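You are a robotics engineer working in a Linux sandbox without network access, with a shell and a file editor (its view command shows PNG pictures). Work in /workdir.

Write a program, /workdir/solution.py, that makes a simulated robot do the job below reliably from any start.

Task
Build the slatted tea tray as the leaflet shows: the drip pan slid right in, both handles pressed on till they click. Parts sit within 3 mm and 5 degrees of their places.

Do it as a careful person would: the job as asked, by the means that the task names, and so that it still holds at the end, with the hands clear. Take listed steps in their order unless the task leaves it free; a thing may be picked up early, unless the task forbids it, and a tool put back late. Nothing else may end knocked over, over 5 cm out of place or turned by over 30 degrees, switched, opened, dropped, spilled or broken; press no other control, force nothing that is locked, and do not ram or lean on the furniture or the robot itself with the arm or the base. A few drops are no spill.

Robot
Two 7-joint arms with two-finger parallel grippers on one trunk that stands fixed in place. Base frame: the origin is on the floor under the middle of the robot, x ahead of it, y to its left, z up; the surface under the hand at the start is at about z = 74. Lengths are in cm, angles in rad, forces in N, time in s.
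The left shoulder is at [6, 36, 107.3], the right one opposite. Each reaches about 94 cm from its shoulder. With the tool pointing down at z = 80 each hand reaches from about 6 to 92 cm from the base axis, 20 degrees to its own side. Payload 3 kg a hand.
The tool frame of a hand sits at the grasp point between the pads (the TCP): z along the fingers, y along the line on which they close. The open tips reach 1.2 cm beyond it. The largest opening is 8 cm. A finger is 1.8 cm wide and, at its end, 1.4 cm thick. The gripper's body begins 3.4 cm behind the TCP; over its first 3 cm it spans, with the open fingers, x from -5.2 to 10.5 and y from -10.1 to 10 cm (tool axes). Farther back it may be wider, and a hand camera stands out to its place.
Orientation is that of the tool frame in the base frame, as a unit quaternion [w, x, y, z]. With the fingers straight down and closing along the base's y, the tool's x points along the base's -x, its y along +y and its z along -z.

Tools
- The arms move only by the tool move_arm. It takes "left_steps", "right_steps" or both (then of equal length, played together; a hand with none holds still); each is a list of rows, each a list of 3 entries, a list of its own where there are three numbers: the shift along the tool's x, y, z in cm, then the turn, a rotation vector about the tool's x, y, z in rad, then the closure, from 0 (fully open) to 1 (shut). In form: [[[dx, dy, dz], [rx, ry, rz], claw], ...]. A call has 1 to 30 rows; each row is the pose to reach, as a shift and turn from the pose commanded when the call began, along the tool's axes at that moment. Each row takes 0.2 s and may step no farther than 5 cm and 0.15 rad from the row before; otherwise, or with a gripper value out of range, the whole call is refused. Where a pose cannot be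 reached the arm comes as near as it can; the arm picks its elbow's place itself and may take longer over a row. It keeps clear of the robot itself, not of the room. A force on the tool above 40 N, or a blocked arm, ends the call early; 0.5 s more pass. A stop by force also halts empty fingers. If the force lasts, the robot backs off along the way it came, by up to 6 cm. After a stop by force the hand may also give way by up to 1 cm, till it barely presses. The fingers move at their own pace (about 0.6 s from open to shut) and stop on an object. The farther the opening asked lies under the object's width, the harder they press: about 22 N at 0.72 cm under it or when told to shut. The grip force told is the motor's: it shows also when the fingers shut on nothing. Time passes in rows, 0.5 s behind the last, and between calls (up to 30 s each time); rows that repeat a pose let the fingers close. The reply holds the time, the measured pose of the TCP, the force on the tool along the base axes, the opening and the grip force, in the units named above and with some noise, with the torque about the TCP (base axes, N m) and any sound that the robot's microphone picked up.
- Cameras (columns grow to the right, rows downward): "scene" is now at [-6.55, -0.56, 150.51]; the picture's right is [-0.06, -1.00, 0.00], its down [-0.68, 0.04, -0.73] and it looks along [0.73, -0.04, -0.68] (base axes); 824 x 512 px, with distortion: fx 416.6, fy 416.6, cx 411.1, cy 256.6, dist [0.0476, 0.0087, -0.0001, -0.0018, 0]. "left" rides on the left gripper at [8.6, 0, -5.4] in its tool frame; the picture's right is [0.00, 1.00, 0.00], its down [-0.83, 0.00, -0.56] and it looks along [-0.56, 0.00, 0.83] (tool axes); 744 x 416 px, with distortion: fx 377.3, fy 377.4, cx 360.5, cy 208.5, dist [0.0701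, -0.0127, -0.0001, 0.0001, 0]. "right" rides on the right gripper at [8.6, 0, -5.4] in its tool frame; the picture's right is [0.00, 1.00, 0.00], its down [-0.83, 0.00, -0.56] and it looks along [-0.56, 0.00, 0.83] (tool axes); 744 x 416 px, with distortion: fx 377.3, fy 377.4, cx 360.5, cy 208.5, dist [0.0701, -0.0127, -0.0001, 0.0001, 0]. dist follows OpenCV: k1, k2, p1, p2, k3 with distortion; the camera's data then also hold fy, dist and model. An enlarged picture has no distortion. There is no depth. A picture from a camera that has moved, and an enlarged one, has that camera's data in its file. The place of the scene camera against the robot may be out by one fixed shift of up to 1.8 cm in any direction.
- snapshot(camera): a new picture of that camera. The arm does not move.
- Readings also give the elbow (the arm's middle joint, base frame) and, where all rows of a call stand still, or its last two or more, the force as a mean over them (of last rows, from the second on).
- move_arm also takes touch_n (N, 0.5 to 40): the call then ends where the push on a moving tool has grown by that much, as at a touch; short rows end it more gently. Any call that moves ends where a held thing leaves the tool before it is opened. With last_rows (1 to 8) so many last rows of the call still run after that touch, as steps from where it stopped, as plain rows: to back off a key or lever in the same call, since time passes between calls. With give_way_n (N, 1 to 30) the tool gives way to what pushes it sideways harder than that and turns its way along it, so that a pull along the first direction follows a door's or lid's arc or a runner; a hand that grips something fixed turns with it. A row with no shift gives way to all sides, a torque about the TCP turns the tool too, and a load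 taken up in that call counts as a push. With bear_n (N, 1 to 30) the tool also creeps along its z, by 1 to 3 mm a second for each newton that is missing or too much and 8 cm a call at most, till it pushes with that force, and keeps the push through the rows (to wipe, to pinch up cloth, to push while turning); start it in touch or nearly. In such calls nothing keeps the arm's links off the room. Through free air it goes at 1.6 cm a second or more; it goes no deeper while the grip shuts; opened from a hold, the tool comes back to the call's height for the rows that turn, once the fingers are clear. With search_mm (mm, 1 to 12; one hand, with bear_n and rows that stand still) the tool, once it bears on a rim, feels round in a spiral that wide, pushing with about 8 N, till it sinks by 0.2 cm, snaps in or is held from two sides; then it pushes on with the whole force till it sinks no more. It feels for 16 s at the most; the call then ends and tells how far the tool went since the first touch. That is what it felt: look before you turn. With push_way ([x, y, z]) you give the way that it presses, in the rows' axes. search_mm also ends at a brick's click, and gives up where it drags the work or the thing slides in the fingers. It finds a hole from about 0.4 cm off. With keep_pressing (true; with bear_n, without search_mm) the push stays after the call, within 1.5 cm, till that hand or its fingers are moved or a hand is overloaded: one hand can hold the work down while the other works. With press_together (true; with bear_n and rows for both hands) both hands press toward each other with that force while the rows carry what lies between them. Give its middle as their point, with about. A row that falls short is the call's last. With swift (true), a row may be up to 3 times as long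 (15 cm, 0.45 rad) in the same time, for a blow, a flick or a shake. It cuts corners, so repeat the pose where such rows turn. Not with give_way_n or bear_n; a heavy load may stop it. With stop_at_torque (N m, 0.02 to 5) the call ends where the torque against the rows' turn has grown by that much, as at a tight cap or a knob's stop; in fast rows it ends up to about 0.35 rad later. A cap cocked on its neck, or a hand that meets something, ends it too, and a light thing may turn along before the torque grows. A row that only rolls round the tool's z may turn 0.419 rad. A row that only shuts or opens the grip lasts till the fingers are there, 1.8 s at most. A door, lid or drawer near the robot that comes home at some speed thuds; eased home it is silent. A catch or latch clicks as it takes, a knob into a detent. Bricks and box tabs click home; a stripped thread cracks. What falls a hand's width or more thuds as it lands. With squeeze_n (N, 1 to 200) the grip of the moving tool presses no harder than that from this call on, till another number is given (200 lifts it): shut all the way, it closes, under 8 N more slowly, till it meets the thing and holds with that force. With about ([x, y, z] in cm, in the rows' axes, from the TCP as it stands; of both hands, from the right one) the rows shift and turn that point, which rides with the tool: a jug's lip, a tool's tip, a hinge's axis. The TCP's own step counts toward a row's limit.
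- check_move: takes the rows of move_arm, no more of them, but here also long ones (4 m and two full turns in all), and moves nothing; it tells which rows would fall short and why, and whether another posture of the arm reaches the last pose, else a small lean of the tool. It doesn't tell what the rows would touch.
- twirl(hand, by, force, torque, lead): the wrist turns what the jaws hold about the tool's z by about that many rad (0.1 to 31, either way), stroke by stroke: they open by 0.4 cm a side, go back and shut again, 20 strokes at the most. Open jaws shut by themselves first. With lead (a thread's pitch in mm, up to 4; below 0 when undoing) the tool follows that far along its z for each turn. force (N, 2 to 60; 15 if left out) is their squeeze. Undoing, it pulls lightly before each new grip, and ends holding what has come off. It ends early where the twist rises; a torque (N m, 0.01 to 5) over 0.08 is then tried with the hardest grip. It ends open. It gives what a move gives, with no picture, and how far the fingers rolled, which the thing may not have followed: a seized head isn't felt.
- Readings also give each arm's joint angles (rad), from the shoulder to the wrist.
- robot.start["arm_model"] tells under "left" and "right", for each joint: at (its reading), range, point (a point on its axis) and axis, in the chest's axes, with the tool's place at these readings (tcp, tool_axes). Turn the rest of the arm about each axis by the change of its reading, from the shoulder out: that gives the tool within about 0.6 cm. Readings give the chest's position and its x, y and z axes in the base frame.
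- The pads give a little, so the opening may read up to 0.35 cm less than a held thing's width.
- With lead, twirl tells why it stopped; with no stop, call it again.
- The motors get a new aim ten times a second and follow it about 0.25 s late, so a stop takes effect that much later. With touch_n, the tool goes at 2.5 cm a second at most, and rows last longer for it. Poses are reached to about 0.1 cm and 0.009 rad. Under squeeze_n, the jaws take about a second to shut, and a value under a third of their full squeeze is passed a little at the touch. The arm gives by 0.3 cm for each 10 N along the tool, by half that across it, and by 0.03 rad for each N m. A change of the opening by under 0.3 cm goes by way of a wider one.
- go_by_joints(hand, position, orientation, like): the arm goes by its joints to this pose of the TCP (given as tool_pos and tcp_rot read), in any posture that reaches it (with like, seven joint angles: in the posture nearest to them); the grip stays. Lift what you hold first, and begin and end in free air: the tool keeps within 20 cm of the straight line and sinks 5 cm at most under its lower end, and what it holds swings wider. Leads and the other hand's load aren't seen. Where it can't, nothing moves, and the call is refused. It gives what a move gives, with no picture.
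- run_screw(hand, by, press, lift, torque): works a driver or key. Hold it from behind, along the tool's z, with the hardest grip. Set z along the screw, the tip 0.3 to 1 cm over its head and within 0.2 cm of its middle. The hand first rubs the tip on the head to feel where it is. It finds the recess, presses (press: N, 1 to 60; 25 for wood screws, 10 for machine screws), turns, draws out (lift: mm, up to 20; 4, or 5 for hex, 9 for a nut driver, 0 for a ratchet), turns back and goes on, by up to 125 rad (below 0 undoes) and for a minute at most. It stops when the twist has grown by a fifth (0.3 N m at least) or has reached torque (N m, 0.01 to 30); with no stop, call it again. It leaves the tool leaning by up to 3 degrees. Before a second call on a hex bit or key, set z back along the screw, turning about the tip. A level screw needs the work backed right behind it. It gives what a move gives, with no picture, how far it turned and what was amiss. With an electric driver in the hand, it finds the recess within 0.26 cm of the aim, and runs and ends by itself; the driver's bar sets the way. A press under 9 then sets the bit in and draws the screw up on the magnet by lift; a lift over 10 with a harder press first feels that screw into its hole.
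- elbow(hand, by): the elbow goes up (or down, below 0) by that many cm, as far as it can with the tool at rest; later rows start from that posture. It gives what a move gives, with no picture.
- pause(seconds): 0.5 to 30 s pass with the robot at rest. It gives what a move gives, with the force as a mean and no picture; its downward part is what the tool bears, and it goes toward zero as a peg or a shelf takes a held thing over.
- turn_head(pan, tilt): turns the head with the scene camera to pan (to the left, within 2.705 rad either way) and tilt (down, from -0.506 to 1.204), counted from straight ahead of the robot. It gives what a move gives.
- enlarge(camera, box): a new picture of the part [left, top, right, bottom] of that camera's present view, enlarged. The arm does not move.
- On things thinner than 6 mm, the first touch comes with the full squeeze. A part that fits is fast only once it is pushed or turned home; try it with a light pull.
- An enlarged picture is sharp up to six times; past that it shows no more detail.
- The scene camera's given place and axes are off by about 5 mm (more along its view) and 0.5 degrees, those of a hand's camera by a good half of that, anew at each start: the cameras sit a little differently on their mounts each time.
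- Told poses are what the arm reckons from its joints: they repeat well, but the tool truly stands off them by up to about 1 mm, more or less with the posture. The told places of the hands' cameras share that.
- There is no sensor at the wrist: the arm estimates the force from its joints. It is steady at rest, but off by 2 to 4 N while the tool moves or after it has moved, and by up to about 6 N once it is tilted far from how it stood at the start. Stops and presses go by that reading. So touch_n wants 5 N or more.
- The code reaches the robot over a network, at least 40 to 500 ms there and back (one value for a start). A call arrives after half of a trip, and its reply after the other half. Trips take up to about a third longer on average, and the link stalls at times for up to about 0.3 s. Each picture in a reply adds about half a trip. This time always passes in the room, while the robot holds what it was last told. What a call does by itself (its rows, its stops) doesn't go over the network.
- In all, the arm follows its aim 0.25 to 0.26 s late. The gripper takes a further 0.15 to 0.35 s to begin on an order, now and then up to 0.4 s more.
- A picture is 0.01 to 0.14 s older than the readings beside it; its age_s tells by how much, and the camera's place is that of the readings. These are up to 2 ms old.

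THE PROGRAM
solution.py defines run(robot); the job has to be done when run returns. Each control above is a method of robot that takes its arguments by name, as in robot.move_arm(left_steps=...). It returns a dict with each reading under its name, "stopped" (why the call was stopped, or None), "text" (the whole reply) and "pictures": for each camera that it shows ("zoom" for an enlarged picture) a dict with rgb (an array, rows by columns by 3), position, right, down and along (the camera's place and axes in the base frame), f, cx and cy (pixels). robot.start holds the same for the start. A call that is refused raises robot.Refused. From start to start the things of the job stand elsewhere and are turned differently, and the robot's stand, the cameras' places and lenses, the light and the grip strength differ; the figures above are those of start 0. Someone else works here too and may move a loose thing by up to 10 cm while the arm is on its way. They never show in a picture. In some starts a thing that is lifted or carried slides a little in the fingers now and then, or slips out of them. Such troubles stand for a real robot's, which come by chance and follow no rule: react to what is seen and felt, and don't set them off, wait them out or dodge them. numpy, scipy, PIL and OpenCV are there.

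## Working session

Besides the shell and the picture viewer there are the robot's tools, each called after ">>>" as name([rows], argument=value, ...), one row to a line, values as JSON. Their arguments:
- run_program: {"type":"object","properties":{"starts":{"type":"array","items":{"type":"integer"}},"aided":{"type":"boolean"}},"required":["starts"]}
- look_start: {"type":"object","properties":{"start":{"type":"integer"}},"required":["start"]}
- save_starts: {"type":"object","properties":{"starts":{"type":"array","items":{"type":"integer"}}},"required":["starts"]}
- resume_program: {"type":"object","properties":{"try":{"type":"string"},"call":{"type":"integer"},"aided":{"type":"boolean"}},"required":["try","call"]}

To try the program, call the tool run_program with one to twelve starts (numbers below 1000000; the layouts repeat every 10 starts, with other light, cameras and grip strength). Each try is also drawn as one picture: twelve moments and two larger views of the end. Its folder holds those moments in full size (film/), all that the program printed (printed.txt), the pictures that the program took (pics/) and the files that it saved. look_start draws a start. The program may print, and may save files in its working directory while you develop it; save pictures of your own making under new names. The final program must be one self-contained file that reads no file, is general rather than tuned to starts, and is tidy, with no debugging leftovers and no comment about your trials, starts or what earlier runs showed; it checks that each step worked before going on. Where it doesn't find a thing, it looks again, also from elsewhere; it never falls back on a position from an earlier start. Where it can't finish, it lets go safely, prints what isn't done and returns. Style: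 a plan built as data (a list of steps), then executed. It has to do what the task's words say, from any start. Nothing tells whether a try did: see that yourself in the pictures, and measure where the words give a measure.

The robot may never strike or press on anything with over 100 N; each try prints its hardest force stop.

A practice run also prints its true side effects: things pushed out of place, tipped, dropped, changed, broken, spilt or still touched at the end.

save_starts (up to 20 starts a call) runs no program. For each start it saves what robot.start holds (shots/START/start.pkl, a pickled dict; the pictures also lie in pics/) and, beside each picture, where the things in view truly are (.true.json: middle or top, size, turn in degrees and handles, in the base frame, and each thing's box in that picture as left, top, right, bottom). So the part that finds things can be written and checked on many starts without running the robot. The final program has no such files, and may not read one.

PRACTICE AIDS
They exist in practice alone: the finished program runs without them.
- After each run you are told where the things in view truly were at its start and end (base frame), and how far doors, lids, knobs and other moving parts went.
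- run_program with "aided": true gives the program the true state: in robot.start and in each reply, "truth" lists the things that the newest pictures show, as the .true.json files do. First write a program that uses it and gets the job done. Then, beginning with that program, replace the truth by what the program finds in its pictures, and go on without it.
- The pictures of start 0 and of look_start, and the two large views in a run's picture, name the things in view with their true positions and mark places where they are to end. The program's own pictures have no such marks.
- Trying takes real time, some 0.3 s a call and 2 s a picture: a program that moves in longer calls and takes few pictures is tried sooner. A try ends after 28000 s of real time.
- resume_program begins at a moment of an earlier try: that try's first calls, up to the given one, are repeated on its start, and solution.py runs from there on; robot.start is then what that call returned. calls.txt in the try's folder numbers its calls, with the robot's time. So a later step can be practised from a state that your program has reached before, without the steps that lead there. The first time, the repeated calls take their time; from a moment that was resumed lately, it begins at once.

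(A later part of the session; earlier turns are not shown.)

```bash
cd /workdir && cat src/c_arms.py src/d_table.py
```

```text
# ---------------------------------------------------------------- the arms
# A hand's pose has its origin at the TCP, z up the fingers and y along the line on which they
# close; its camera rides on the -x side.

TOOL = np.diag([-1.0, 1.0, -1.0, 1.0])
TIP, WIDEST, TRAVEL_HEIGHT = 1.2, 8.0, 13.0


class Trouble(Exception):
    """Something did not go as it should, so the step has to be looked at afresh."""


def hand_boxes(opening):
    """The two fingers, which thicken toward their roots, and last the gripper's body."""
    fingers = [box(-0.95, 0.95, s * opening / 2, s * (opening / 2 + thick), low, high)
               for s in (-1, 1) for thick, low, high in ((1.4, -TIP, 0.8), (1.8, 0.8, 2.0), (2.6, 2.0, 3.4))]
    return np.array([*fingers, box(-10.5, 5.2, -10.1, 10.1, 3.4, 6.4)])


@functools.lru_cache
def hand_points(opening):
    return np.concatenate([underside(block, 0.9) for block in hand_boxes(opening)])


class Link:
    """The robot, with its latest readings and how often a snap fit was heard to take and to come loose."""

    def __init__(self, robot):
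        self.robot, self.readings, self.snaps, self.pops = robot, dict(robot.start), 0, 0

    def call(self, control, **arguments):
        try:
            reply = getattr(self.robot, control)(**arguments)
        except self.robot.Refused as refusal:
            raise Trouble(f"{control} was refused: {refusal}") from refusal
        self.readings.update(reply)
        heard = str(reply.get("heard"))
        self.snaps += heard.count("snap")
        self.pops += heard.count("pop")
        return reply


class Arm:
    SPAN = 71.9                 # from shoulder to wrist, stretched out
    WRIST = 20.7, 8.8           # the wrist lies so far up the hand, and so far in toward the shoulder
    TWIST = -105.0, 190.0       # how far the hand turns from pointing outward
    RESTING = [0.0, -0.38, 0.0, 2.09, 0.0, 1.43, 0.0]
    ELBOW_OUT = [0.11, 0.38, 0.08, 2.03, -0.04, 0.74, 0.21]
    ELBOW_IN = [0.75, 0.45, -0.59, 2.02, 0.35, 0.77, -0.05]

    def __init__(self, link, side, posture):
        self.link, self.side, self.posture = link, side, posture
        self.outer = 1 if side == "left" else -1
        self.shoulder = np.array([6.0, 36.0 * self.outer, link.readings["chest position"][Z]])
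        self.ready = rigid(65.0, 25.0 * self.outer, 96.0)
        self.resting, self.claw, self.held_width = False, 0.0, None
        self.mount, self.white = np.eye(4), None
        self.door = -50.0           # how far to the right the hand may go
        self.aim = self.pose        # the commanded pose, from which the rows count

    def reading(self, name):
        return self.link.readings[f"{self.side}_{name}"]

    @property
    def pose(self):
        tool = rigid(*self.reading("tool_pos"))
        tool[:3, :3] = Rotation.from_quat(np.roll(self.reading("tcp_rot"), -1)).as_matrix()
        return tool @ TOOL

    @property
    def width(self):
        return self.reading("gripper_width")

    # -- what it can reach; these take one pose or a stack of them

    def outward(self, poses):
        way = (poses[..., :3, 3] - self.shoulder) * (1, 1, 0)
        return way / np.linalg.norm(way, axis=-1, keepdims=True)

    def bearing(self, poses):
        way = self.outward(poses)
        return np.degrees(np.arctan2(way[..., Y], way[..., X]))

    def twist(self, poses):
        middle = np.mean(self.TWIST)
        return wrap(self.outer * (self.bearing(poses) - heading(poses)) - middle) + middle

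    def slack(self, poses):
        """By how much the arm could stretch farther."""
        up = poses[..., :3, 2]
        way = poses[..., :3, 3] + self.WRIST[0] * up - self.shoulder
        along = (way * up).sum(-1)
        return self.SPAN - np.hypot(along, np.sqrt((way ** 2).sum(-1) - along ** 2) - self.WRIST[1])

    def leeway(self, poses):
        """How much farther right the hand could go: there the elbow nears the open door, and the hand the wall."""
        return poses[..., Y, 3] - self.door - 0.03 * np.maximum(self.twist(poses), 0.0)

    def manages(self, poses, slack=0.8):
        twist, leans_back = self.twist(poses), (poses[..., :3, 2] * self.outward(poses)).sum(-1)
        return ((self.slack(poses) > slack) & (twist > self.TWIST[0]) & (twist < self.TWIST[1])
                & (leans_back < 0.2) & (self.leeway(poses) > 0))

    def within_reach(self, pose, slack=0.6):
        pose = rigid(y=max(0.0, -1.5 - self.leeway(pose))) @ pose
        return rigid(*(1.05 * min(0.0, self.slack(pose) - slack) * self.outward(pose))) @ pose

    # -- moving

    def line(self, start, goal, pace=4.0, pivot=np.eye(4), bow=0.0):
        """Poses from start to goal, one a row: the pivot goes straight, or bows toward the robot."""
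        first, last = (numbers(pose @ pivot) for pose in (start, goal))
        last[YAW] = first[YAW] + (self.bearing(goal) - self.bearing(start)
                                  - self.outer * (self.twist(goal) - self.twist(start)))
        turns = np.abs(last - first)[ROLL:].sum() / min(7.5, 3.0 + 1.5 * pace)
        rows = int(max((np.linalg.norm((last - first)[:ROLL]) + 3 * bow) / pace, turns)) + 1
        way = np.linspace(first, last, rows + 1)
        way[:, X] -= bow * np.sin(np.linspace(0, np.pi, rows + 1))
        return [self.within_reach(rigid(*values) @ inv(pivot), 0.2) for values in way[1:]]

    def play(self, poses, **options):
        """Go through the poses; tells why the arm was stopped, if it was."""
        for first in range(0, len(poses), 26):
            steps = [TOOL @ inv(self.aim) @ pose @ TOOL for pose in poses[first:first + 26]]
            rows = [[step[:3, 3].tolist(), Rotation.from_matrix(step[:3, :3]).as_rotvec().tolist(), self.claw]
                    for step in steps]
            stopped = self.link.call("move_arm", **{f"{self.side}_steps": rows}, **options)["stopped"]
            goal = poses[first + len(rows) - 1]
            miss = numbers(inv(goal) @ self.pose)
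            self.aim = self.pose if stopped or "bear_n" in options else goal @ rigid(*(0.3 * miss))
            if self.held_width and self.width < self.held_width - min(0.5, self.held_width / 2):
                self.held_width = None
                raise Trouble("the part slipped out of the fingers")
            if stopped:
                return stopped
        return None

    def feel(self, *goals, pace=0.5, **options):
        """Go through the goals in straight lines; tells why the arm was stopped, if it was."""
        stops = [self.aim, *goals]
        return self.play([pose for a, b in zip(stops, goals) for pose in self.line(a, b, pace)], **options)

    def move(self, *goals, pace=4.0, **options):
        self.arrive(goals[-1], self.feel(*goals, pace=pace, **options))

    def arrive(self, goal, stopped):
        miss = inv(goal) @ self.pose
        if stopped or np.linalg.norm(miss[:3, 3]) > 1.0 or Rotation.from_matrix(miss[:3, :3]).magnitude() > 0.07:
            raise Trouble(f"the {self.side} hand did not get there ({stopped or 'it fell short'})")

    def set_opening(self, opening):
        """The fingers go to this opening with the next rows."""
        self.claw, self.held_width = float(1.0 - opening / WIDEST), None

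    def open(self, opening):
        self.set_opening(opening)
        self.play([self.aim])

    def shut_on(self, width, doubt=0.0):
        self.open(0.0)
        if not max(width - 0.3, width / 2) - doubt < self.width < width + 0.08 + doubt:
            raise Trouble(f"the fingers shut to {self.width:.2f} cm on what should be {width} cm wide")
        self.held_width = self.width

    def _swing(self, goal, posture):
        turn = np.roll(Rotation.from_matrix((goal @ TOOL)[:3, :3]).as_quat(), 1)
        reply = self.link.call("go_by_joints", hand=self.side, position=goal[:3, 3].tolist(),
                               orientation=turn.tolist(), like=posture)
        self.aim = self.pose if reply["stopped"] else goal
        self.arrive(goal, reply["stopped"])

    def travel(self, goal, height):
        """Take the empty hand to the goal by way of that height."""
        if self.resting:
            self._swing(self.ready, self.posture)
            self.resting = False
        ways = [at_height(pose, height) for pose in (self.aim, goal) if pose[Z, 3] < height - 0.5]
        self.move(*ways, goal)

    def rest(self, height):
        """Draw the hand back, out of the scene camera's way."""
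        if not self.resting:
            if self.pose[Z, 3] < self.ready[Z, 3] + 2.0:
                self.travel(self.ready, height)
            self._swing(rigid(50.0, 37.0 * self.outer, 122.0), self.RESTING)
            self.resting = True

    def look(self):
        picture = self.link.call("snapshot", camera=self.side)["pictures"][self.side]
        view = View(picture, self.mount, white=self.white, fingers=[(self.pose, hand_boxes(self.width)[:-1])])
        self.white = view.white
        return view


# ---------------------------------------------------------------- where to grip and where to put things

@dataclass(eq=False)
class Grip:
    """A way to hold a part: the hand's pose in the part's axes, as it comes to it and as it holds it."""
    taking: np.ndarray
    held: np.ndarray
    width: float
    opening: float
    cost: float


def grips_at(spot, width, opening, cost=0.0, pitches=(0,), rolls=(0,)):
    """Grips with the fingertips at the spot, either way round, upright or leaning."""
    return [Grip(spot @ rigid(yaw=yaw, pitch=pitch, roll=roll) @ rigid(z=TIP),
                 spot @ rigid(yaw=yaw, pitch=pitch) @ rigid(z=TIP),
                 width, opening, cost + abs(pitch) / 20 + abs(roll) / 15)
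            for yaw in (0, 180) for pitch in pitches for roll in rolls]


def bar_grips(tips, width, offsets=(), pitches=(0,), cost=0.0, rolls=(0, -9, 9)):
    return [grip for x in (0.0, *offsets, *np.negative(offsets))
            for grip in grips_at(rigid(x=x, z=tips), width, 2.6, cost + abs(x) / 5, pitches, rolls)]


PAN_SEAT = rigid(y=-8.6, z=FLOOR_TOP)
PAN_START = rigid(y=-16.6) @ PAN_SEAT
KNOB_SIDE, SLAT_TIPS, FRAME_TOLL = 2.2, 1.15, 1.2
LEANS = 0, -10, 10, -18, 18, 26, 33
HOOKS = (0, 0), (0, -15), (90, 0), (-90, 0), (180, 26), (180, 38), (180, 48)     # a hand's yaw from outward, and pitch
PANEL_GRIPS = [grip for x in (-KNOB_SIDE, KNOB_SIDE) for grip in grips_at(rigid(x=x, z=0.6), 1.2, 2.6)]
PINCHES = [grip for x in (-KNOB_SIDE, KNOB_SIDE) for grip in grips_at(rigid(x, -8.0, 1.9), 2.4, 4.2)]
BACK_WALL, FRONT_WALL = (grips_at(rigid(y=y, z=3.25), 1.2, 3.2) for y in (7.4, -7.4))
FITTING_GRIPS = {
    "pan": [grip for grip in PANEL_GRIPS if inv(grip.held)[X, 3] < 0],
    "bearer": bar_grips(0.65, 1.3),
    "dark slat": bar_grips(SLAT_TIPS, 1.3, rolls=(0,)),
    "pale slat": bar_grips(SLAT_TIPS, 1.3, rolls=(0,)),
    "handle": bar_grips(1.7, 1.4),
}
SLAT_GRIPS = (bar_grips(0.35, 1.3, (2.0,), cost=-0.2) + bar_grips(0.7, 1.3, (2.0, 4.0, 5.5), LEANS)
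              + bar_grips(0.95, 1.3, (2.0, 4.0, 5.5), cost=1.5))
SHIFTING_GRIPS = {
    "pan": PANEL_GRIPS + [grip for spot in (rigid(y=15.15), rigid(7.8, 6.0, yaw=90), rigid(-7.8, 6.0, yaw=90))
                          for grip in grips_at(raised(spot, 0.45), 0.3, 2.4, 1.0)],
    "bearer": bar_grips(0.65, 1.3, (2.8, 5.6), LEANS) + bar_grips(1.0, 1.3, (2.8, 5.6), cost=1.5),
    "dark slat": SLAT_GRIPS,
    "pale slat": SLAT_GRIPS,
    "handle": bar_grips(1.7, 1.4, (), LEANS),
}


@functools.cache
def shifting_grips(kind, roll):
    """Grips for moving a part; of those for a tipped part, the first is the one for rolling it back."""
    if not roll:
        return SHIFTING_GRIPS[kind]
    (_, near, _), (end, far, _) = around(SHAPES[kind].rolled(roll).coloured[:1 if kind == "handle" else None])
    places, play = ((0.0,), 0.7) if kind == "handle" else ((1.1 - end, -2.8, 0.0, 2.8, end - 1.1), 1.1)
    grips = [grip for x in places for grip in grips_at(rigid(x, (near + far) / 2, 0.45), far - near, far - near + play,
                                                       0.5, LEANS)]
    grips[0].cost = 0.0
    return grips


def stray_grips(part, dice):
    """Wide grips for a part whose pose is known only roughly; the dice keep a failed one from being tried for ever."""
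    if part.kind == "pan":
        return [grip for x in (-KNOB_SIDE, KNOB_SIDE) for grip in grips_at(rigid(x=x, z=1.0), 1.2, 3.2)]
    bar = part.shape.coloured[0]
    slant, reach = numbers(part.pose)[PITCH], 0.0 if part.kind == "handle" else bar[1, X] - 1.2
    return [grip for x in np.unique(np.linspace(-reach, reach, 9))
            for z, opening, roll in itertools.product((0.3, 0.65, 1.0), (3.6, 2.7), (0, -15, 15))
            for grip in grips_at(rigid(x, bar[:, Y].mean(), bar[0, Z] + z), 1.7, opening,
                                 abs(x) / 3 + 4 * z + 3.6 - opening + dice.uniform(0.0, 0.8),
                                 {0, -18, 18, slant / 2, -slant / 2}, (roll,))]


@dataclass
class Move:
    """One part carried from where it lies to a new place on the table."""
    part: Part
    goal: np.ndarray
    arm: Arm = None
    grip: Grip = None
    cost: float = np.inf


class Table:
    """What lies where, as last seen."""

    def __init__(self, ground, top, leaflet, frame, fitted, loose):
        self.ground, self.top, self.leaflet = ground, top, ndimage.binary_dilation(leaflet, iterations=9)
        self.frame, self.fitted, self.loose = frame, fitted, loose
        self.front = np.median(ground.x[top.argmax(0), 0][top.any(0)])
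        self.unknown = ground.other_wood([frame, *fitted, *loose]) & ndimage.binary_erosion(top, iterations=4)
        self._heights = {}

    def update(self, frame, fitted):
        """Take note of a part that has been fitted since the table was seen."""
        self.frame, self.fitted, self._heights = frame, fitted, {}

    def heights(self, without=None):
        """A map of the z that a hand has to stay above, were that part not there."""
        if without not in self._heights:
            gone = [without, *(self.fitted if without is self.frame else ())]
            card = 2.5 * ndimage.distance_transform_edt(self.leaflet) * self.ground.STEP
            heights = self.ground.level + card - 40.0 * (self.ground.x < self.front - 0.7)
            for part in (part for part in [self.frame, *self.fitted, *self.loose] if part not in gone):
                for block in part.shape.boxes:
                    points = carry(part.pose, corners(block + [[-0.25, -0.25, 0], [0.25, 0.25, 0]]))
                    heights = np.maximum(heights, points[:, Z].max() * self.ground.cells(hull(points)))
            self._heights[without] = heights
        return self._heights[without]

    def clearance(self, points, without=None):
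        return (points[..., Z] - self.ground.under(self.heights(without), points)).min(-1)

    def has_room(self, hands, opening, part=None):
        return self.clearance(carry(hands, hand_points(opening)), part) > 0.15

    def usable(self, arm, part, grips):
        """The grips by which the arm can take the part as it lies, best first."""
        hands = ((grip, part.pose @ grip.taking) for grip in sorted(grips, key=lambda grip: grip.cost))
        return [grip for grip, hand in hands if arm.manages(hand) and self.has_room(hand, grip.opening, part)]

    def places(self, step, turn, x=None):
        """Poses all over the part of the table that the hands reach."""
        x, y, yaw = np.mgrid[x or slice(55, 86, step), -52:30:step, 0:360:turn].reshape(3, -1)
        return stack_of(np.c_[x, y, np.full(len(x), self.ground.level), 0 * x, 0 * x, yaw])

    def over(self, low, high, step):
        """Points in a box over the table at which a stray part could be."""
        points = np.mgrid[tuple(slice(a, b, step) for a, b in zip(low, high))].reshape(3, -1).T
        return points[self.ground.under(self.top & ~self.leaflet, points)]

    def gaps(self, part, keep_free=False):
        """A map of how far the nearest other thing is."""
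        taken = (self.heights(part) > self.ground.level) | self.unknown | keep_free
        return ndimage.distance_transform_edt(~taken) * self.ground.STEP

    def best_move(self, part, goals, costs, arms, grips):
        """The cheapest way to take the part to one of the goals with one grip."""
        best, order = Move(part, None), np.argsort(costs)
        goals, costs = goals[order], costs[order]
        for arm in arms:
            for grip in self.usable(arm, part, grips):
                hands = goals[costs + grip.cost < best.cost] @ grip.held
                body = carry(hands, corners(hand_boxes(0.0)[-1]))
                managed = np.flatnonzero(arm.manages(hands, 1.2) & (self.clearance(body, part) > 0))
                batches = (managed[first:first + 300] for first in range(0, len(managed), 300))
                roomy = (k for batch in batches for k in batch[self.has_room(hands[batch], grip.opening, part)])
                for k in itertools.islice(roomy, 1):
                    best = Move(part, goals[k], arm, grip, costs[k] + grip.cost)
        return best

    def quarter_turn(self, part, arm):
        """A move that rolls a tipped part back by a quarter turn, and the part as it will then lie.

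        The hand ends level, so beyond the table's front edge, and with its wrist on the inner side, which keeps the
        elbow in. Loose parts may have to make way there.
        """
        after = Part(part.kind, None, part.roll - 90)
        places = self.places(2.0, 10.0, slice(self.front + (2.0 if part.kind == "handle" else 3.0), self.front + 6.1, 0.5))
        places = places[(np.abs(places[:, Y, 3] + 4.0) < 13.0) & (places[:, Y, Y] * arm.outer < 0.1)]
        points = carry(places, underside(after.shape.bounds, 1.5))
        gap = self.ground.under(self.gaps(part), points).min(1)
        rolling = rigid(z=0.25, roll=12.0) @ after.shape.upright @ inv(part.shape.upright)
        costs = (0.6 * np.maximum(3.0 - gap, 0) + 4.0 * (gap < 1.0) + 0.05 * np.abs(places[:, Y, 3] + 4.0)
                 + 1.5 * np.maximum(self.front + 4.5 - places[:, X, 3], 0.0))
        fits = ~self.ground.under(self.ground.cells(self.frame.outline(1.5)), points).any(1)
        move = self.best_move(part, places[fits] @ rolling, costs[fits], [arm], shifting_grips(part.kind, part.roll))
        return move, move.grip and after.at(move.goal @ inv(rolling))

    def hooks(self, part, arms):
        """Ways to draw the part inward: an arm, its pose with the fingertips behind the near edge, and the way."""
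        low, high = part.shape.body
        for (yaw, pitch), share, arm in itertools.product(HOOKS, (0.0, -0.35, 0.35), arms):
            start = (low + high)[:2] / 2 + (share * (high - low)[X], 0.0)
            spot = part.pose @ rigid(*start, max(0.45, high[Z] - 2.2) + np.sin(np.radians(abs(pitch))))
            way = np.r_[(66.0, 15.0 * arm.outer) - spot[:2, 3], 0.0]
            way /= np.linalg.norm(way)
            own = (way @ part.pose[:3, :3])[:2] + 1e-9
            edge = np.min((np.where(own > 0, high[:2], low[:2]) - start) / own)
            hand = rigid(*(spot[:3, 3] + (edge - 3.3) * way), pitch=pitch, yaw=arm.bearing(spot) + yaw) @ rigid(z=TIP)
            if arm.manages(hand, 0.3) and self.has_room(hand, 0.0, part):
                yield arm, hand, way

    def free_place(self, part, arms, keep_free=False, grips=None):
        """A move of the part to free ground, if possible where the first of the arms can grip it for fitting."""
        gaps, inland = self.gaps(part, keep_free), ndimage.distance_transform_edt(self.top) * self.ground.STEP
        goals = self.places(1.5, 15.0)
        goals = goals[(self.ground.under(np.minimum(gaps, inland), goals[:, :3, 3]) > 2.4)
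                      & ((apart(goals, part.pose) > 2.0) | (turn_between(goals, part.pose) > 20.0))]
        points = carry(goals, underside(part.shape.bounds, 1.5))
        gap, edge = (self.ground.under(cells, points).min(1) for cells in (gaps, inland))
        fits = (gap > 1.2) & (edge > 1.0)
        goals, gap, edge = goals[fits], gap[fits], edge[fits]
        handy = np.zeros(len(goals), bool)
        wanted = shifting_grips(part.kind, part.roll) if part.roll else FITTING_GRIPS[part.kind]
        for grip in (grip for grip in wanted if not grip.cost):
            managed = arms[0].manages(goals @ grip.held, 2.2) & ~handy
            handy[managed] = self.has_room(goals[managed] @ grip.held, grip.opening + 1.0, part)
        costs = (0.02 * apart(goals, part.pose) + 0.004 * turn_between(goals, part.pose) + by_the_door(goals)
                 + 0.6 * np.maximum(3.8 - gap, 0) + 0.3 * np.maximum(4.0 - edge, 0)
                 + ~handy * (5.0 + 0.2 * np.maximum(5.0 - arms[0].slack(goals), 0)))
        return self.best_move(part, goals, costs, arms, grips or shifting_grips(part.kind, part.roll))

    def frame_site(self, arms, grips, room, costs_at):
        """Where the frame should stand: its move there, and the loose parts that lie in its room.

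        room: boxes in the frame's axes that have to be free; costs_at(poses, strict) rates each
        pose for the work that is to be done there.
        """
        marks = np.zeros(self.top.shape, int)
        for bit, part in enumerate(self.loose):
            marks |= self.ground.cells(part.outline()) * (1 << bit)
        sound = ndimage.binary_erosion(self.top, iterations=8) & ~self.leaflet
        pan = sum(1 << bit for bit, part in enumerate(self.loose) if part.kind == "pan")
        tolls = [1.5 if any(self.usable(arm, part, shifting_grips(part.kind, part.roll)) for arm in arms) else 20.0
                 for part in self.loose]

        def rate(poses, strict):
            costs = costs_at(poses, strict)
            poses, costs = poses[np.isfinite(costs)], costs[np.isfinite(costs)]
            grown = 0.8 * strict * np.array([[-1, -1, 0], [1, 1, 0]])
            under = [carry(poses, underside(block + grown, 1.2)) for block in room]
            met = [np.bitwise_or.reduce(self.ground.under(marks, points), axis=1) for points in under]
            costs = costs + np.where(self.ground.under(sound, under[0]).all(1) & (met[0] & pan == 0), 0, np.inf)
            met = np.bitwise_or.reduce(met) & ~pan
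            blockers = met[:, None] >> np.arange(len(self.loose)) & 1
            return poses, costs + blockers @ tolls, blockers

        _, staying, blockers = rate(self.frame.pose[None], False)
        move = Move(self.frame, self.frame.pose, cost=min(staying, default=np.inf))
        if grips and move.cost > FRAME_TOLL:
            poses, costs, in_the_way = rate(self.places(1.5, 10.0), True)
            costs += FRAME_TOLL + 0.01 * apart(poses, self.frame.pose) + 0.002 * turn_between(poses, self.frame.pose)
            other = self.best_move(self.frame, poses, costs, arms[:1], grips)
            if other.cost < move.cost:
                move, blockers = other, in_the_way[(poses == other.goal).all((1, 2))]
        return move, [part for row in blockers[:1] for part, met in zip(self.loose, row) if met]


def by_the_door(hands):
    """A cost for work far to the right, where the forearm comes close to the door post."""
    return 0.15 * np.maximum(-38.0 - hands[..., Y, 3], 0.0)
```

```bash
cd /workdir && sed -n 1,340p src/e_job.py
```

```text
# ---------------------------------------------------------------- the job

FRAME_ROOM = box(-11.3, 11.3, -8.7, 8.7, 0, 0)
FINGER_ROOM = box(-13.6, 13.6, -13.0, 11.0, 0, 0)
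PAN_ROOM = box(-9.4, 9.4, -28.5, -8.0, 0, 0)
DOOR_MARGIN = 13.7      # how far the hands keep from the table's right end
ATTEMPTS = 9


@dataclass(eq=False)
class Step:
    name: str
    kind: str
    seat: np.ndarray        # the part's place, in the frame's axes
    method: object


class Job:
    def __init__(self, robot, plan):
        self.link, self.plan, self.done = Link(robot), plan, []
        self.right, self.left = Arm(self.link, "right", Arm.ELBOW_IN), Arm(self.link, "left", Arm.ELBOW_OUT)
        self.arms = [self.right, self.left]
        self.level, self.scene_shift = 74.0, None
        self.frame = self.table = self.top = self.leaflet = self.zoom = None
        self.load = self.doubted = self.checked = None
        self.tipped = []        # parts of which a hand's camera has shown the face that they lie on
        self.dice = np.random.default_rng(0)

    @property
    def pending(self):
        return [step for step in self.plan if step not in self.done]

    @property
    def fitted(self):
        return [Part(step.kind, self.frame.pose @ step.seat) for step in self.done]

    def travel(self, arm, goal):
        for other in self.arms:
            if other is not arm:
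                other.rest(self.level + TRAVEL_HEIGHT)
        arm.travel(goal, self.level + TRAVEL_HEIGHT)

    # -- looking

    def scene(self, pan=-0.13):
        """The whole table, seen by the head camera with the arms out of the way."""
        for arm in self.arms:
            arm.rest(self.level + TRAVEL_HEIGHT)
        if self.zoom is None:
            self.link.call("turn_head", pan=pan, tilt=0.72)
            wide = View(self.link.call("snapshot", camera="scene")["pictures"]["scene"])
            spots = wide.pixels(corners(box(50, 104, -62, 38, self.level, self.level)))
            self.zoom = np.r_[spots.min(0).clip(0), np.minimum(spots.max(0), wide.size - 1)].astype(int).tolist()
        picture = self.link.call("enlarge", camera="scene", box=self.zoom)["pictures"]["zoom"]
        return Ground(View(picture, shift=self.scene_shift or (0.0, 0.0, 0.0)), self.level)

    def viewpoint(self, arm, target, twist, distance):
        """A pose from which the arm's camera looks at the target."""
        yaw = arm.bearing(target) - arm.outer * twist
        aim = rigid(*target[:3, 3], yaw=yaw) @ rigid(8.6 - 0.56 * distance, 0, 0.83 * distance - 5.4)
        return arm.within_reach(aim, 2.5)

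    def look_at(self, arm, target, twist, distance):
        self.travel(arm, self.viewpoint(arm, target, twist, distance))
        return arm.look()

    def find_frame(self, ground):
        """The frame as the head camera shows it, or else as the hand cameras do from high up."""
        elsewhere = (Ground(self.look_at(arm, rigid(78.0, 18.0 * arm.outer, self.level), 0.0, 42.0), self.level)
                     for arm in self.arms)
        for ground in itertools.chain([ground], elsewhere):
            fits = [either_way(ground.view, Part("frame", pose), 3.0, rise=2.5) for pose in guess_frame(ground)]
            for frame, like in sorted(fits, key=lambda fit: -fit[1].score):
                if like.fit > 0.55:
                    return frame.at(at_height(frame.pose, self.level))
        raise Trouble("the frame is not to be seen")

    def get_bearings(self):
        """Find the frame, and learn from it the table's height and how the cameras sit."""
        ground, arm = self.scene(), self.right
        rough = self.find_frame(ground)
        views = [self.look_at(arm, raised(rough.pose, 3.0), 0.0, 30.0)]
        frame, like = either_way(views[0], rough, 4.0, rise=1.0)
        if like.fit < 0.5:
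            raise Trouble("the frame is no longer where it was")
        self.level = self.touch_frame(frame.at(at_height(frame.pose, self.level)))
        arm.set_opening(WIDEST)
        across = wrap(2 * (arm.twist(frame.pose) + 90.0)) / 2
        views += [self.look_at(arm, raised(frame.pose, 3.0), twist, 25.0) for twist in (-80.0, across, 80.0, 160.0)]
        frame = slot_side([ground.view, *views], frame)
        self.frame = frame = self.learn_mount(arm, views, frame.at(at_height(frame.pose, self.level)))
        self.learn_mount(self.left, [self.look_at(self.left, raised(frame.pose, 3.0), twist, 28.0)
                                     for twist in (-70.0, 0.0, 70.0)], frame)
        ground = self.scene()
        rough, like = fit_lying(ground.view, frame, 4.0, turn=3.0, rise=3.0)
        shifted = rigid(*(frame.pose - rough.pose)[:3, 3]) @ ground.view.pose
        if like.fit < 0.55 or np.linalg.norm(frame.pose - rough.pose) > 4.0:
            raise Trouble("the head camera and the hand camera do not agree")
        values = adjust([ground.view], frame.shape, lambda view, v: inv(rigid(*v) @ shifted) @ frame.pose,
                        [1.5, 1.0, 1.5], reaches=(5, 4, 3, 2, 2))
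        self.scene_shift = tuple(values + (shifted - ground.view.told)[:3, 3])

    @staticmethod
    def learn_mount(arm, views, frame):
        mount, frame = calibrate(views, frame)
        for view in views:
            view.pose = view.told @ mount
        if any(like.count > 200 and like.edges < 0.55 for like in (likeness(v, frame.shape, frame.pose) for v in views)):
            raise Trouble(f"the {arm.side} camera's views of the frame do not agree")
        arm.mount = mount
        return frame

    def touch_frame(self, frame):
        """The table's height, felt with the fingertips on the nearest wall of the frame."""
        arm = self.right
        spots = [frame.pose @ rigid(x, y, WALL_TOP + TIP, yaw=yaw) for x in (-6.0, 0.0, 6.0) for y in (-7.4, 7.4)
                 for yaw in (0, 180)]
        spots += [frame.pose @ rigid(x, y, WALL_TOP + TIP, yaw=yaw) for x in (-9.9, 9.9) for y in (-6.6, 6.6)
                  for yaw in (90, 270)]
        spot = max(spots, key=lambda pose: min(arm.slack(pose), 4.0) - 0.01 * abs(arm.twist(pose)))
        height = self.tap(spot, 6.0, 1.0) if arm.manages(spot) else spot[Z, 3]
        if height is None:
            raise Trouble("the fingertips did not meet the frame")
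        return height - TIP - WALL_TOP

    def tap(self, spot, force, depth):
        """Bring the shut fingertips down on a spot; gives the TCP's height where they met that force, if they did."""
        arm = self.right
        arm.set_opening(0.0)
        self.travel(arm, raised(spot, 1.6))
        height = arm.pose[Z, 3] if arm.feel(raised(spot, -depth), pace=0.15, touch_n=force) else None
        arm.move(raised(spot, 3.0))
        return height

    def locate_frame(self, view, within, extra=()):
        blockers = [*extra, *(part.solid() for part in self.fitted)]
        frame, like = fit_lying(view, self.frame, within, blockers, turn=3.0 * within)
        if like.edges < 0.55:
            raise Trouble("the frame is not where it was")
        self.frame = frame

    def survey(self):
        """See afresh where the frame and the loose parts lie."""
        ground = self.scene()
        try:
            self.locate_frame(ground.view, 1.5)
        except Trouble:
            pose = self.find_frame(ground).pose
            self.frame = Part("frame", pose @ rigid(yaw=180 * (turn_between(pose, self.frame.pose) > 90)))
            self.locate_frame(ground.view, 2.0)
        loose = find_loose(ground, collections.Counter(step.kind for step in self.pending), [self.frame, *self.fitted])
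        loose = [next((known for known in self.tipped if known.resembles(part, 2.5)), part) for part in loose
                 if not (self.doubted and self.doubted.resembles(part, 1.5))]
        self.tipped, self.doubted = [part for part in loose if part in self.tipped], None
        if self.top is None:
            self.top, self.leaflet = ground.top_and_leaflet([self.frame, *loose])
            self.right.door = self.left.door = ground.y[self.top].min() + DOOR_MARGIN
        self.table = Table(ground, self.top, self.leaflet, self.frame, self.fitted, loose)

    def missing(self):
        """The kinds of the parts that are neither fitted nor seen on the table."""
        return collections.Counter(s.kind for s in self.pending) - collections.Counter(p.kind for p in self.table.loose)

    # -- picking up and putting down

    def pick(self, arm, part, grip):
        """Take the part after a last look at it."""
        self.approach(arm, part, grip)
        self.doubted = part
        others = [other.solid() for other in [self.frame, *self.fitted] if part.kind != "frame"]
        seen, like = any_side_up(arm.look(), part, others)
        self.tipped = [known for known in self.tipped if known is not part]
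        if like.fit < (0.5 if part.kind == "frame" or seen.roll else 0.6):
            raise Trouble(f"the {part.kind} is no longer where it was")
        turn = turn_between(seen.pose, part.pose)
        if turn > 90 and seen.shape.period == 180:
            seen, turn = seen.at(seen.pose @ rigid(yaw=180)), 180 - turn
        if seen.roll != part.roll or turn > 90:
            self.tipped, self.doubted = [seen, *self.tipped], None
            raise Trouble(f"the {part.kind} lies on another face than it seemed to")
        self.grasp(arm, seen, grip)
        self.load = Move(part, seen.pose, arm, grip)

    def approach(self, arm, part, grip):
        arm.set_opening(grip.opening)
        self.travel(arm, arm.within_reach(raised(part.pose @ grip.taking, 7.5)))

    def grasp(self, arm, part, grip, doubt=0.0):
        goal = part.pose @ grip.taking
        arm.move(raised(goal, 2.6))
        arm.move(goal, pace=0.6, touch_n=10.0)
        arm.shut_on(grip.width, doubt)
        self.load = self.doubted = None

    def convey(self, arm, part, grip, goal):
        """Carry the held part to the goal, no higher than it takes to pass over what lies on the way."""
        start, end = arm.aim, goal @ grip.held
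        rise = (end - start)[Z, 3]
        points = np.r_[hand_points(2.0), carry(inv(grip.held), underside(
            part.shape.bounds + [[-0.5, -0.5, 0], [0.5, 0.5, 0]], 0.9))]
        middle, routes = inv(grip.held) @ rigid(*part.shape.bounds.mean(0)), []
        for bow, pivot in itertools.product((0.0, 4.0, 8.0, 12.0), (middle, np.eye(4))):
            way = np.array([start, *arm.line(start, raised(end, -rise), 2.0, pivot, bow)])
            lifts = ndimage.maximum_filter1d(1.2 - self.table.clearance(carry(way, points), part), 3).clip(min(rise, 0))
            lifts[-1] = max(lifts[-1], rise)
            routes.append((lifts.max() + 0.4 * bow, way, lifts))
        _, way, lifts = min(routes, key=lambda route: route[0])
        rows = np.arange(len(way))
        way = [raised(pose, lift) for pose, lift in zip(way, (lifts - 2.0 * np.abs(rows[:, None] - rows)).max(1))]
        arm.arrive(end, arm.play(arm.line(start, way[0], 1.2) + way[1:] + arm.line(way[-1], end, 1.2)))

    def put_down(self, move, drop=1.0):
        """Carry the held part to its place, lower it by drop, and draw the fingers off it."""
        arm, goal = move.arm, move.goal @ move.grip.held
        self.convey(arm, move.part, move.grip, raised(move.goal, drop))
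        arm.feel(goal, pace=0.3, touch_n=10.0)
        arm.open(move.grip.opening)

    def shift(self, move):
        print(f"moving the {move.part.kind} with the {move.arm.side} hand")
        self.pick(move.arm, move.part, move.grip)
        self.put_down(move)
        if move.part.kind == "frame":
            self.frame = Part("frame", move.goal)
        elif move.part.roll:
            self.tipped.append(move.part.at(move.goal))
        self.survey()

    def set_upright(self, move, after):
        if blockers := [part for part in self.table.loose if part is not move.part and after.overlaps(part, 0.6)]:
            return self.set_aside(blockers, self.table.ground.cells(after.outline(1.5)))
        print(f"rolling the {move.part.kind} back")
        arm = move.arm
        self.pick(arm, move.part, move.grip)
        self.convey(arm, move.part, move.grip, raised(after.pose, 11.0))
        self.put_down(move, 11.0)
        self.tipped += [after] * (after.roll > 0)
        arm.move(rigid(*(4.0 * arm.aim[:2, Z])) @ arm.aim, pace=0.6)
        arm.travel(arm.ready, arm.ready[Z, 3])
        self.survey()

    def let_go(self):
        """Put what is held on the table, or else lower it where it is, and lift the hands clear."""
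        for arm in self.arms:
            if arm.held_width and self.load:
                back, self.load = self.load, None
                fresh = back if back.part.kind in ("frame", "pan") else self.table.free_place(back.part, [arm], grips=[back.grip])
                with contextlib.suppress(Trouble):
                    self.put_down(fresh if fresh.grip else back)
                if arm.held_width:
                    arm.feel(at_height(arm.aim, self.level + 2.0), touch_n=8.0)
            if not arm.resting:
                arm.open(min(arm.width + 0.8, WIDEST))
                arm.feel(arm.aim @ rigid(z=4.0), pace=1.0)

    def rake(self, parts):
        """Draw a part that no grip can take inward, with the fingertips behind its near edge."""
        for part in parts:
            for arm, hook, way in self.table.hooks(part, self.arms):
                print(f"drawing the {part.kind} nearer with the {arm.side} hand")
                arm.set_opening(0.0)
                self.travel(arm, arm.within_reach(raised(hook, 4.0)))
                arm.feel(hook, pace=0.3, touch_n=6.0)
                arm.feel(rigid(*(7.5 * way)) @ arm.aim, pace=0.6, touch_n=15.0)
                arm.feel(rigid(*(-0.6 * way)) @ arm.aim @ rigid(z=2.5), pace=1.0)
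                return self.survey()
        raise Trouble(f"the {parts[0].kind} cannot be moved from where it lies")

    def set_aside(self, parts, keep_free=False):
        """Take whichever of the parts is easiest to move to free ground."""
        move = min((self.table.free_place(part, self.arms, keep_free) for part in parts), key=lambda move: move.cost)
        if move.grip:
            self.shift(move)
        else:
            self.rake(parts)

    def fetch(self, kind):
        """A part of this kind that lies upright and handy for the right hand, and the grips for it."""
        for _ in range(8):
            parts = sorted((part for part in self.table.loose if part.kind == kind),
                           key=lambda part: apart(part.pose, self.frame.pose))
            if not parts:
                raise Trouble(f"no {kind} is to be seen")
            for part in (part for part in parts if not part.roll):
                if grips := self.table.usable(self.right, part, FITTING_GRIPS[kind]):
                    return part, grips
            turns = [self.table.quarter_turn(part, self.right) for part in parts if part.roll]
            if turns := [(move, after) for move, after in turns if move.grip]:
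                self.set_upright(*min(turns, key=lambda turn: turn[0].cost))
            elif any(part.kind == "handle" and part.roll == 180 for part in parts):
                self.rake([part for part in parts if part.roll == 180])
            else:
                self.set_aside(parts)
        raise Trouble(f"no {kind} could be brought within reach")

    def stand_frame(self, room, costs_at):
        """Bring the frame to where the next work on it can be done, and clear its room."""
        for _ in range(8):
            grips = {0: BACK_WALL + FRONT_WALL, 1: BACK_WALL + PINCHES}.get(len(self.done), [])
            move, blockers = self.table.frame_site(self.arms, grips, room, costs_at)
            if blockers:
                outlines = (hull(carry(move.goal, corners(block))) for block in room)
                self.set_aside(blockers, np.any([self.table.ground.cells(o) for o in outlines], axis=0))
            elif move.grip:
                self.shift(move)
            elif np.isfinite(move.cost):
                return self.recheck()
            else:
                self.rake([self.table.frame])
        raise Trouble("the frame could not be brought to its place")

    def sliding_costs(self, poses, strict):
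        arm, slack = self.right, 2.5 if strict else 1.2
        pans = [part for part in self.table.loose if part.kind == "pan"]
        grips = [grip for pan in pans for grip in self.table.usable(arm, pan, FITTING_GRIPS["pan"])] or PANEL_GRIPS
        fine = np.any([arm.manages(poses @ PAN_START @ grip.held, slack) & arm.manages(poses @ PAN_SEAT @ grip.held, slack)
                       for grip in grips], axis=0)
        fine &= self.table.ground.under(self.top, (poses @ PAN_START @ rigid(y=3.0))[:, :3, 3])
        return np.where(fine, by_the_door(poses @ PAN_START), np.inf)

    def laying_costs(self, poses, strict):
        seats = np.array([poses @ step.seat @ rigid(z=2.0) for step in self.plan if step.kind != "pan"])
        slack = self.right.slack(seats).min(0)
        between_hands = 0.3 * np.maximum(poses[:, Y, 3] + 21.0, 0.0)
        costs = by_the_door(seats).max(0) + between_hands + 0.15 * np.maximum(5.0 - slack, 0.0)
        leeway = np.maximum(*(self.right.leeway(seats @ rigid(yaw=yaw)) for yaw in (0, 180))).min(0)
        return np.where(np.minimum(slack, leeway - 2.0) > (2.5 if strict else 1.2), costs, np.inf)

    # -- fitting

    def bring(self, step, above):
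        """Fetch the step's part and hold it at the pose above (in its seat's axes).

        Gives its seat, turned the way that the part is held, and the hand's pose in the part's axes.
        """
        arm = self.right
        part, grips = self.fetch(step.kind)
        ways = [(grip, step.seat @ rigid(yaw=yaw)) for grip in grips
```

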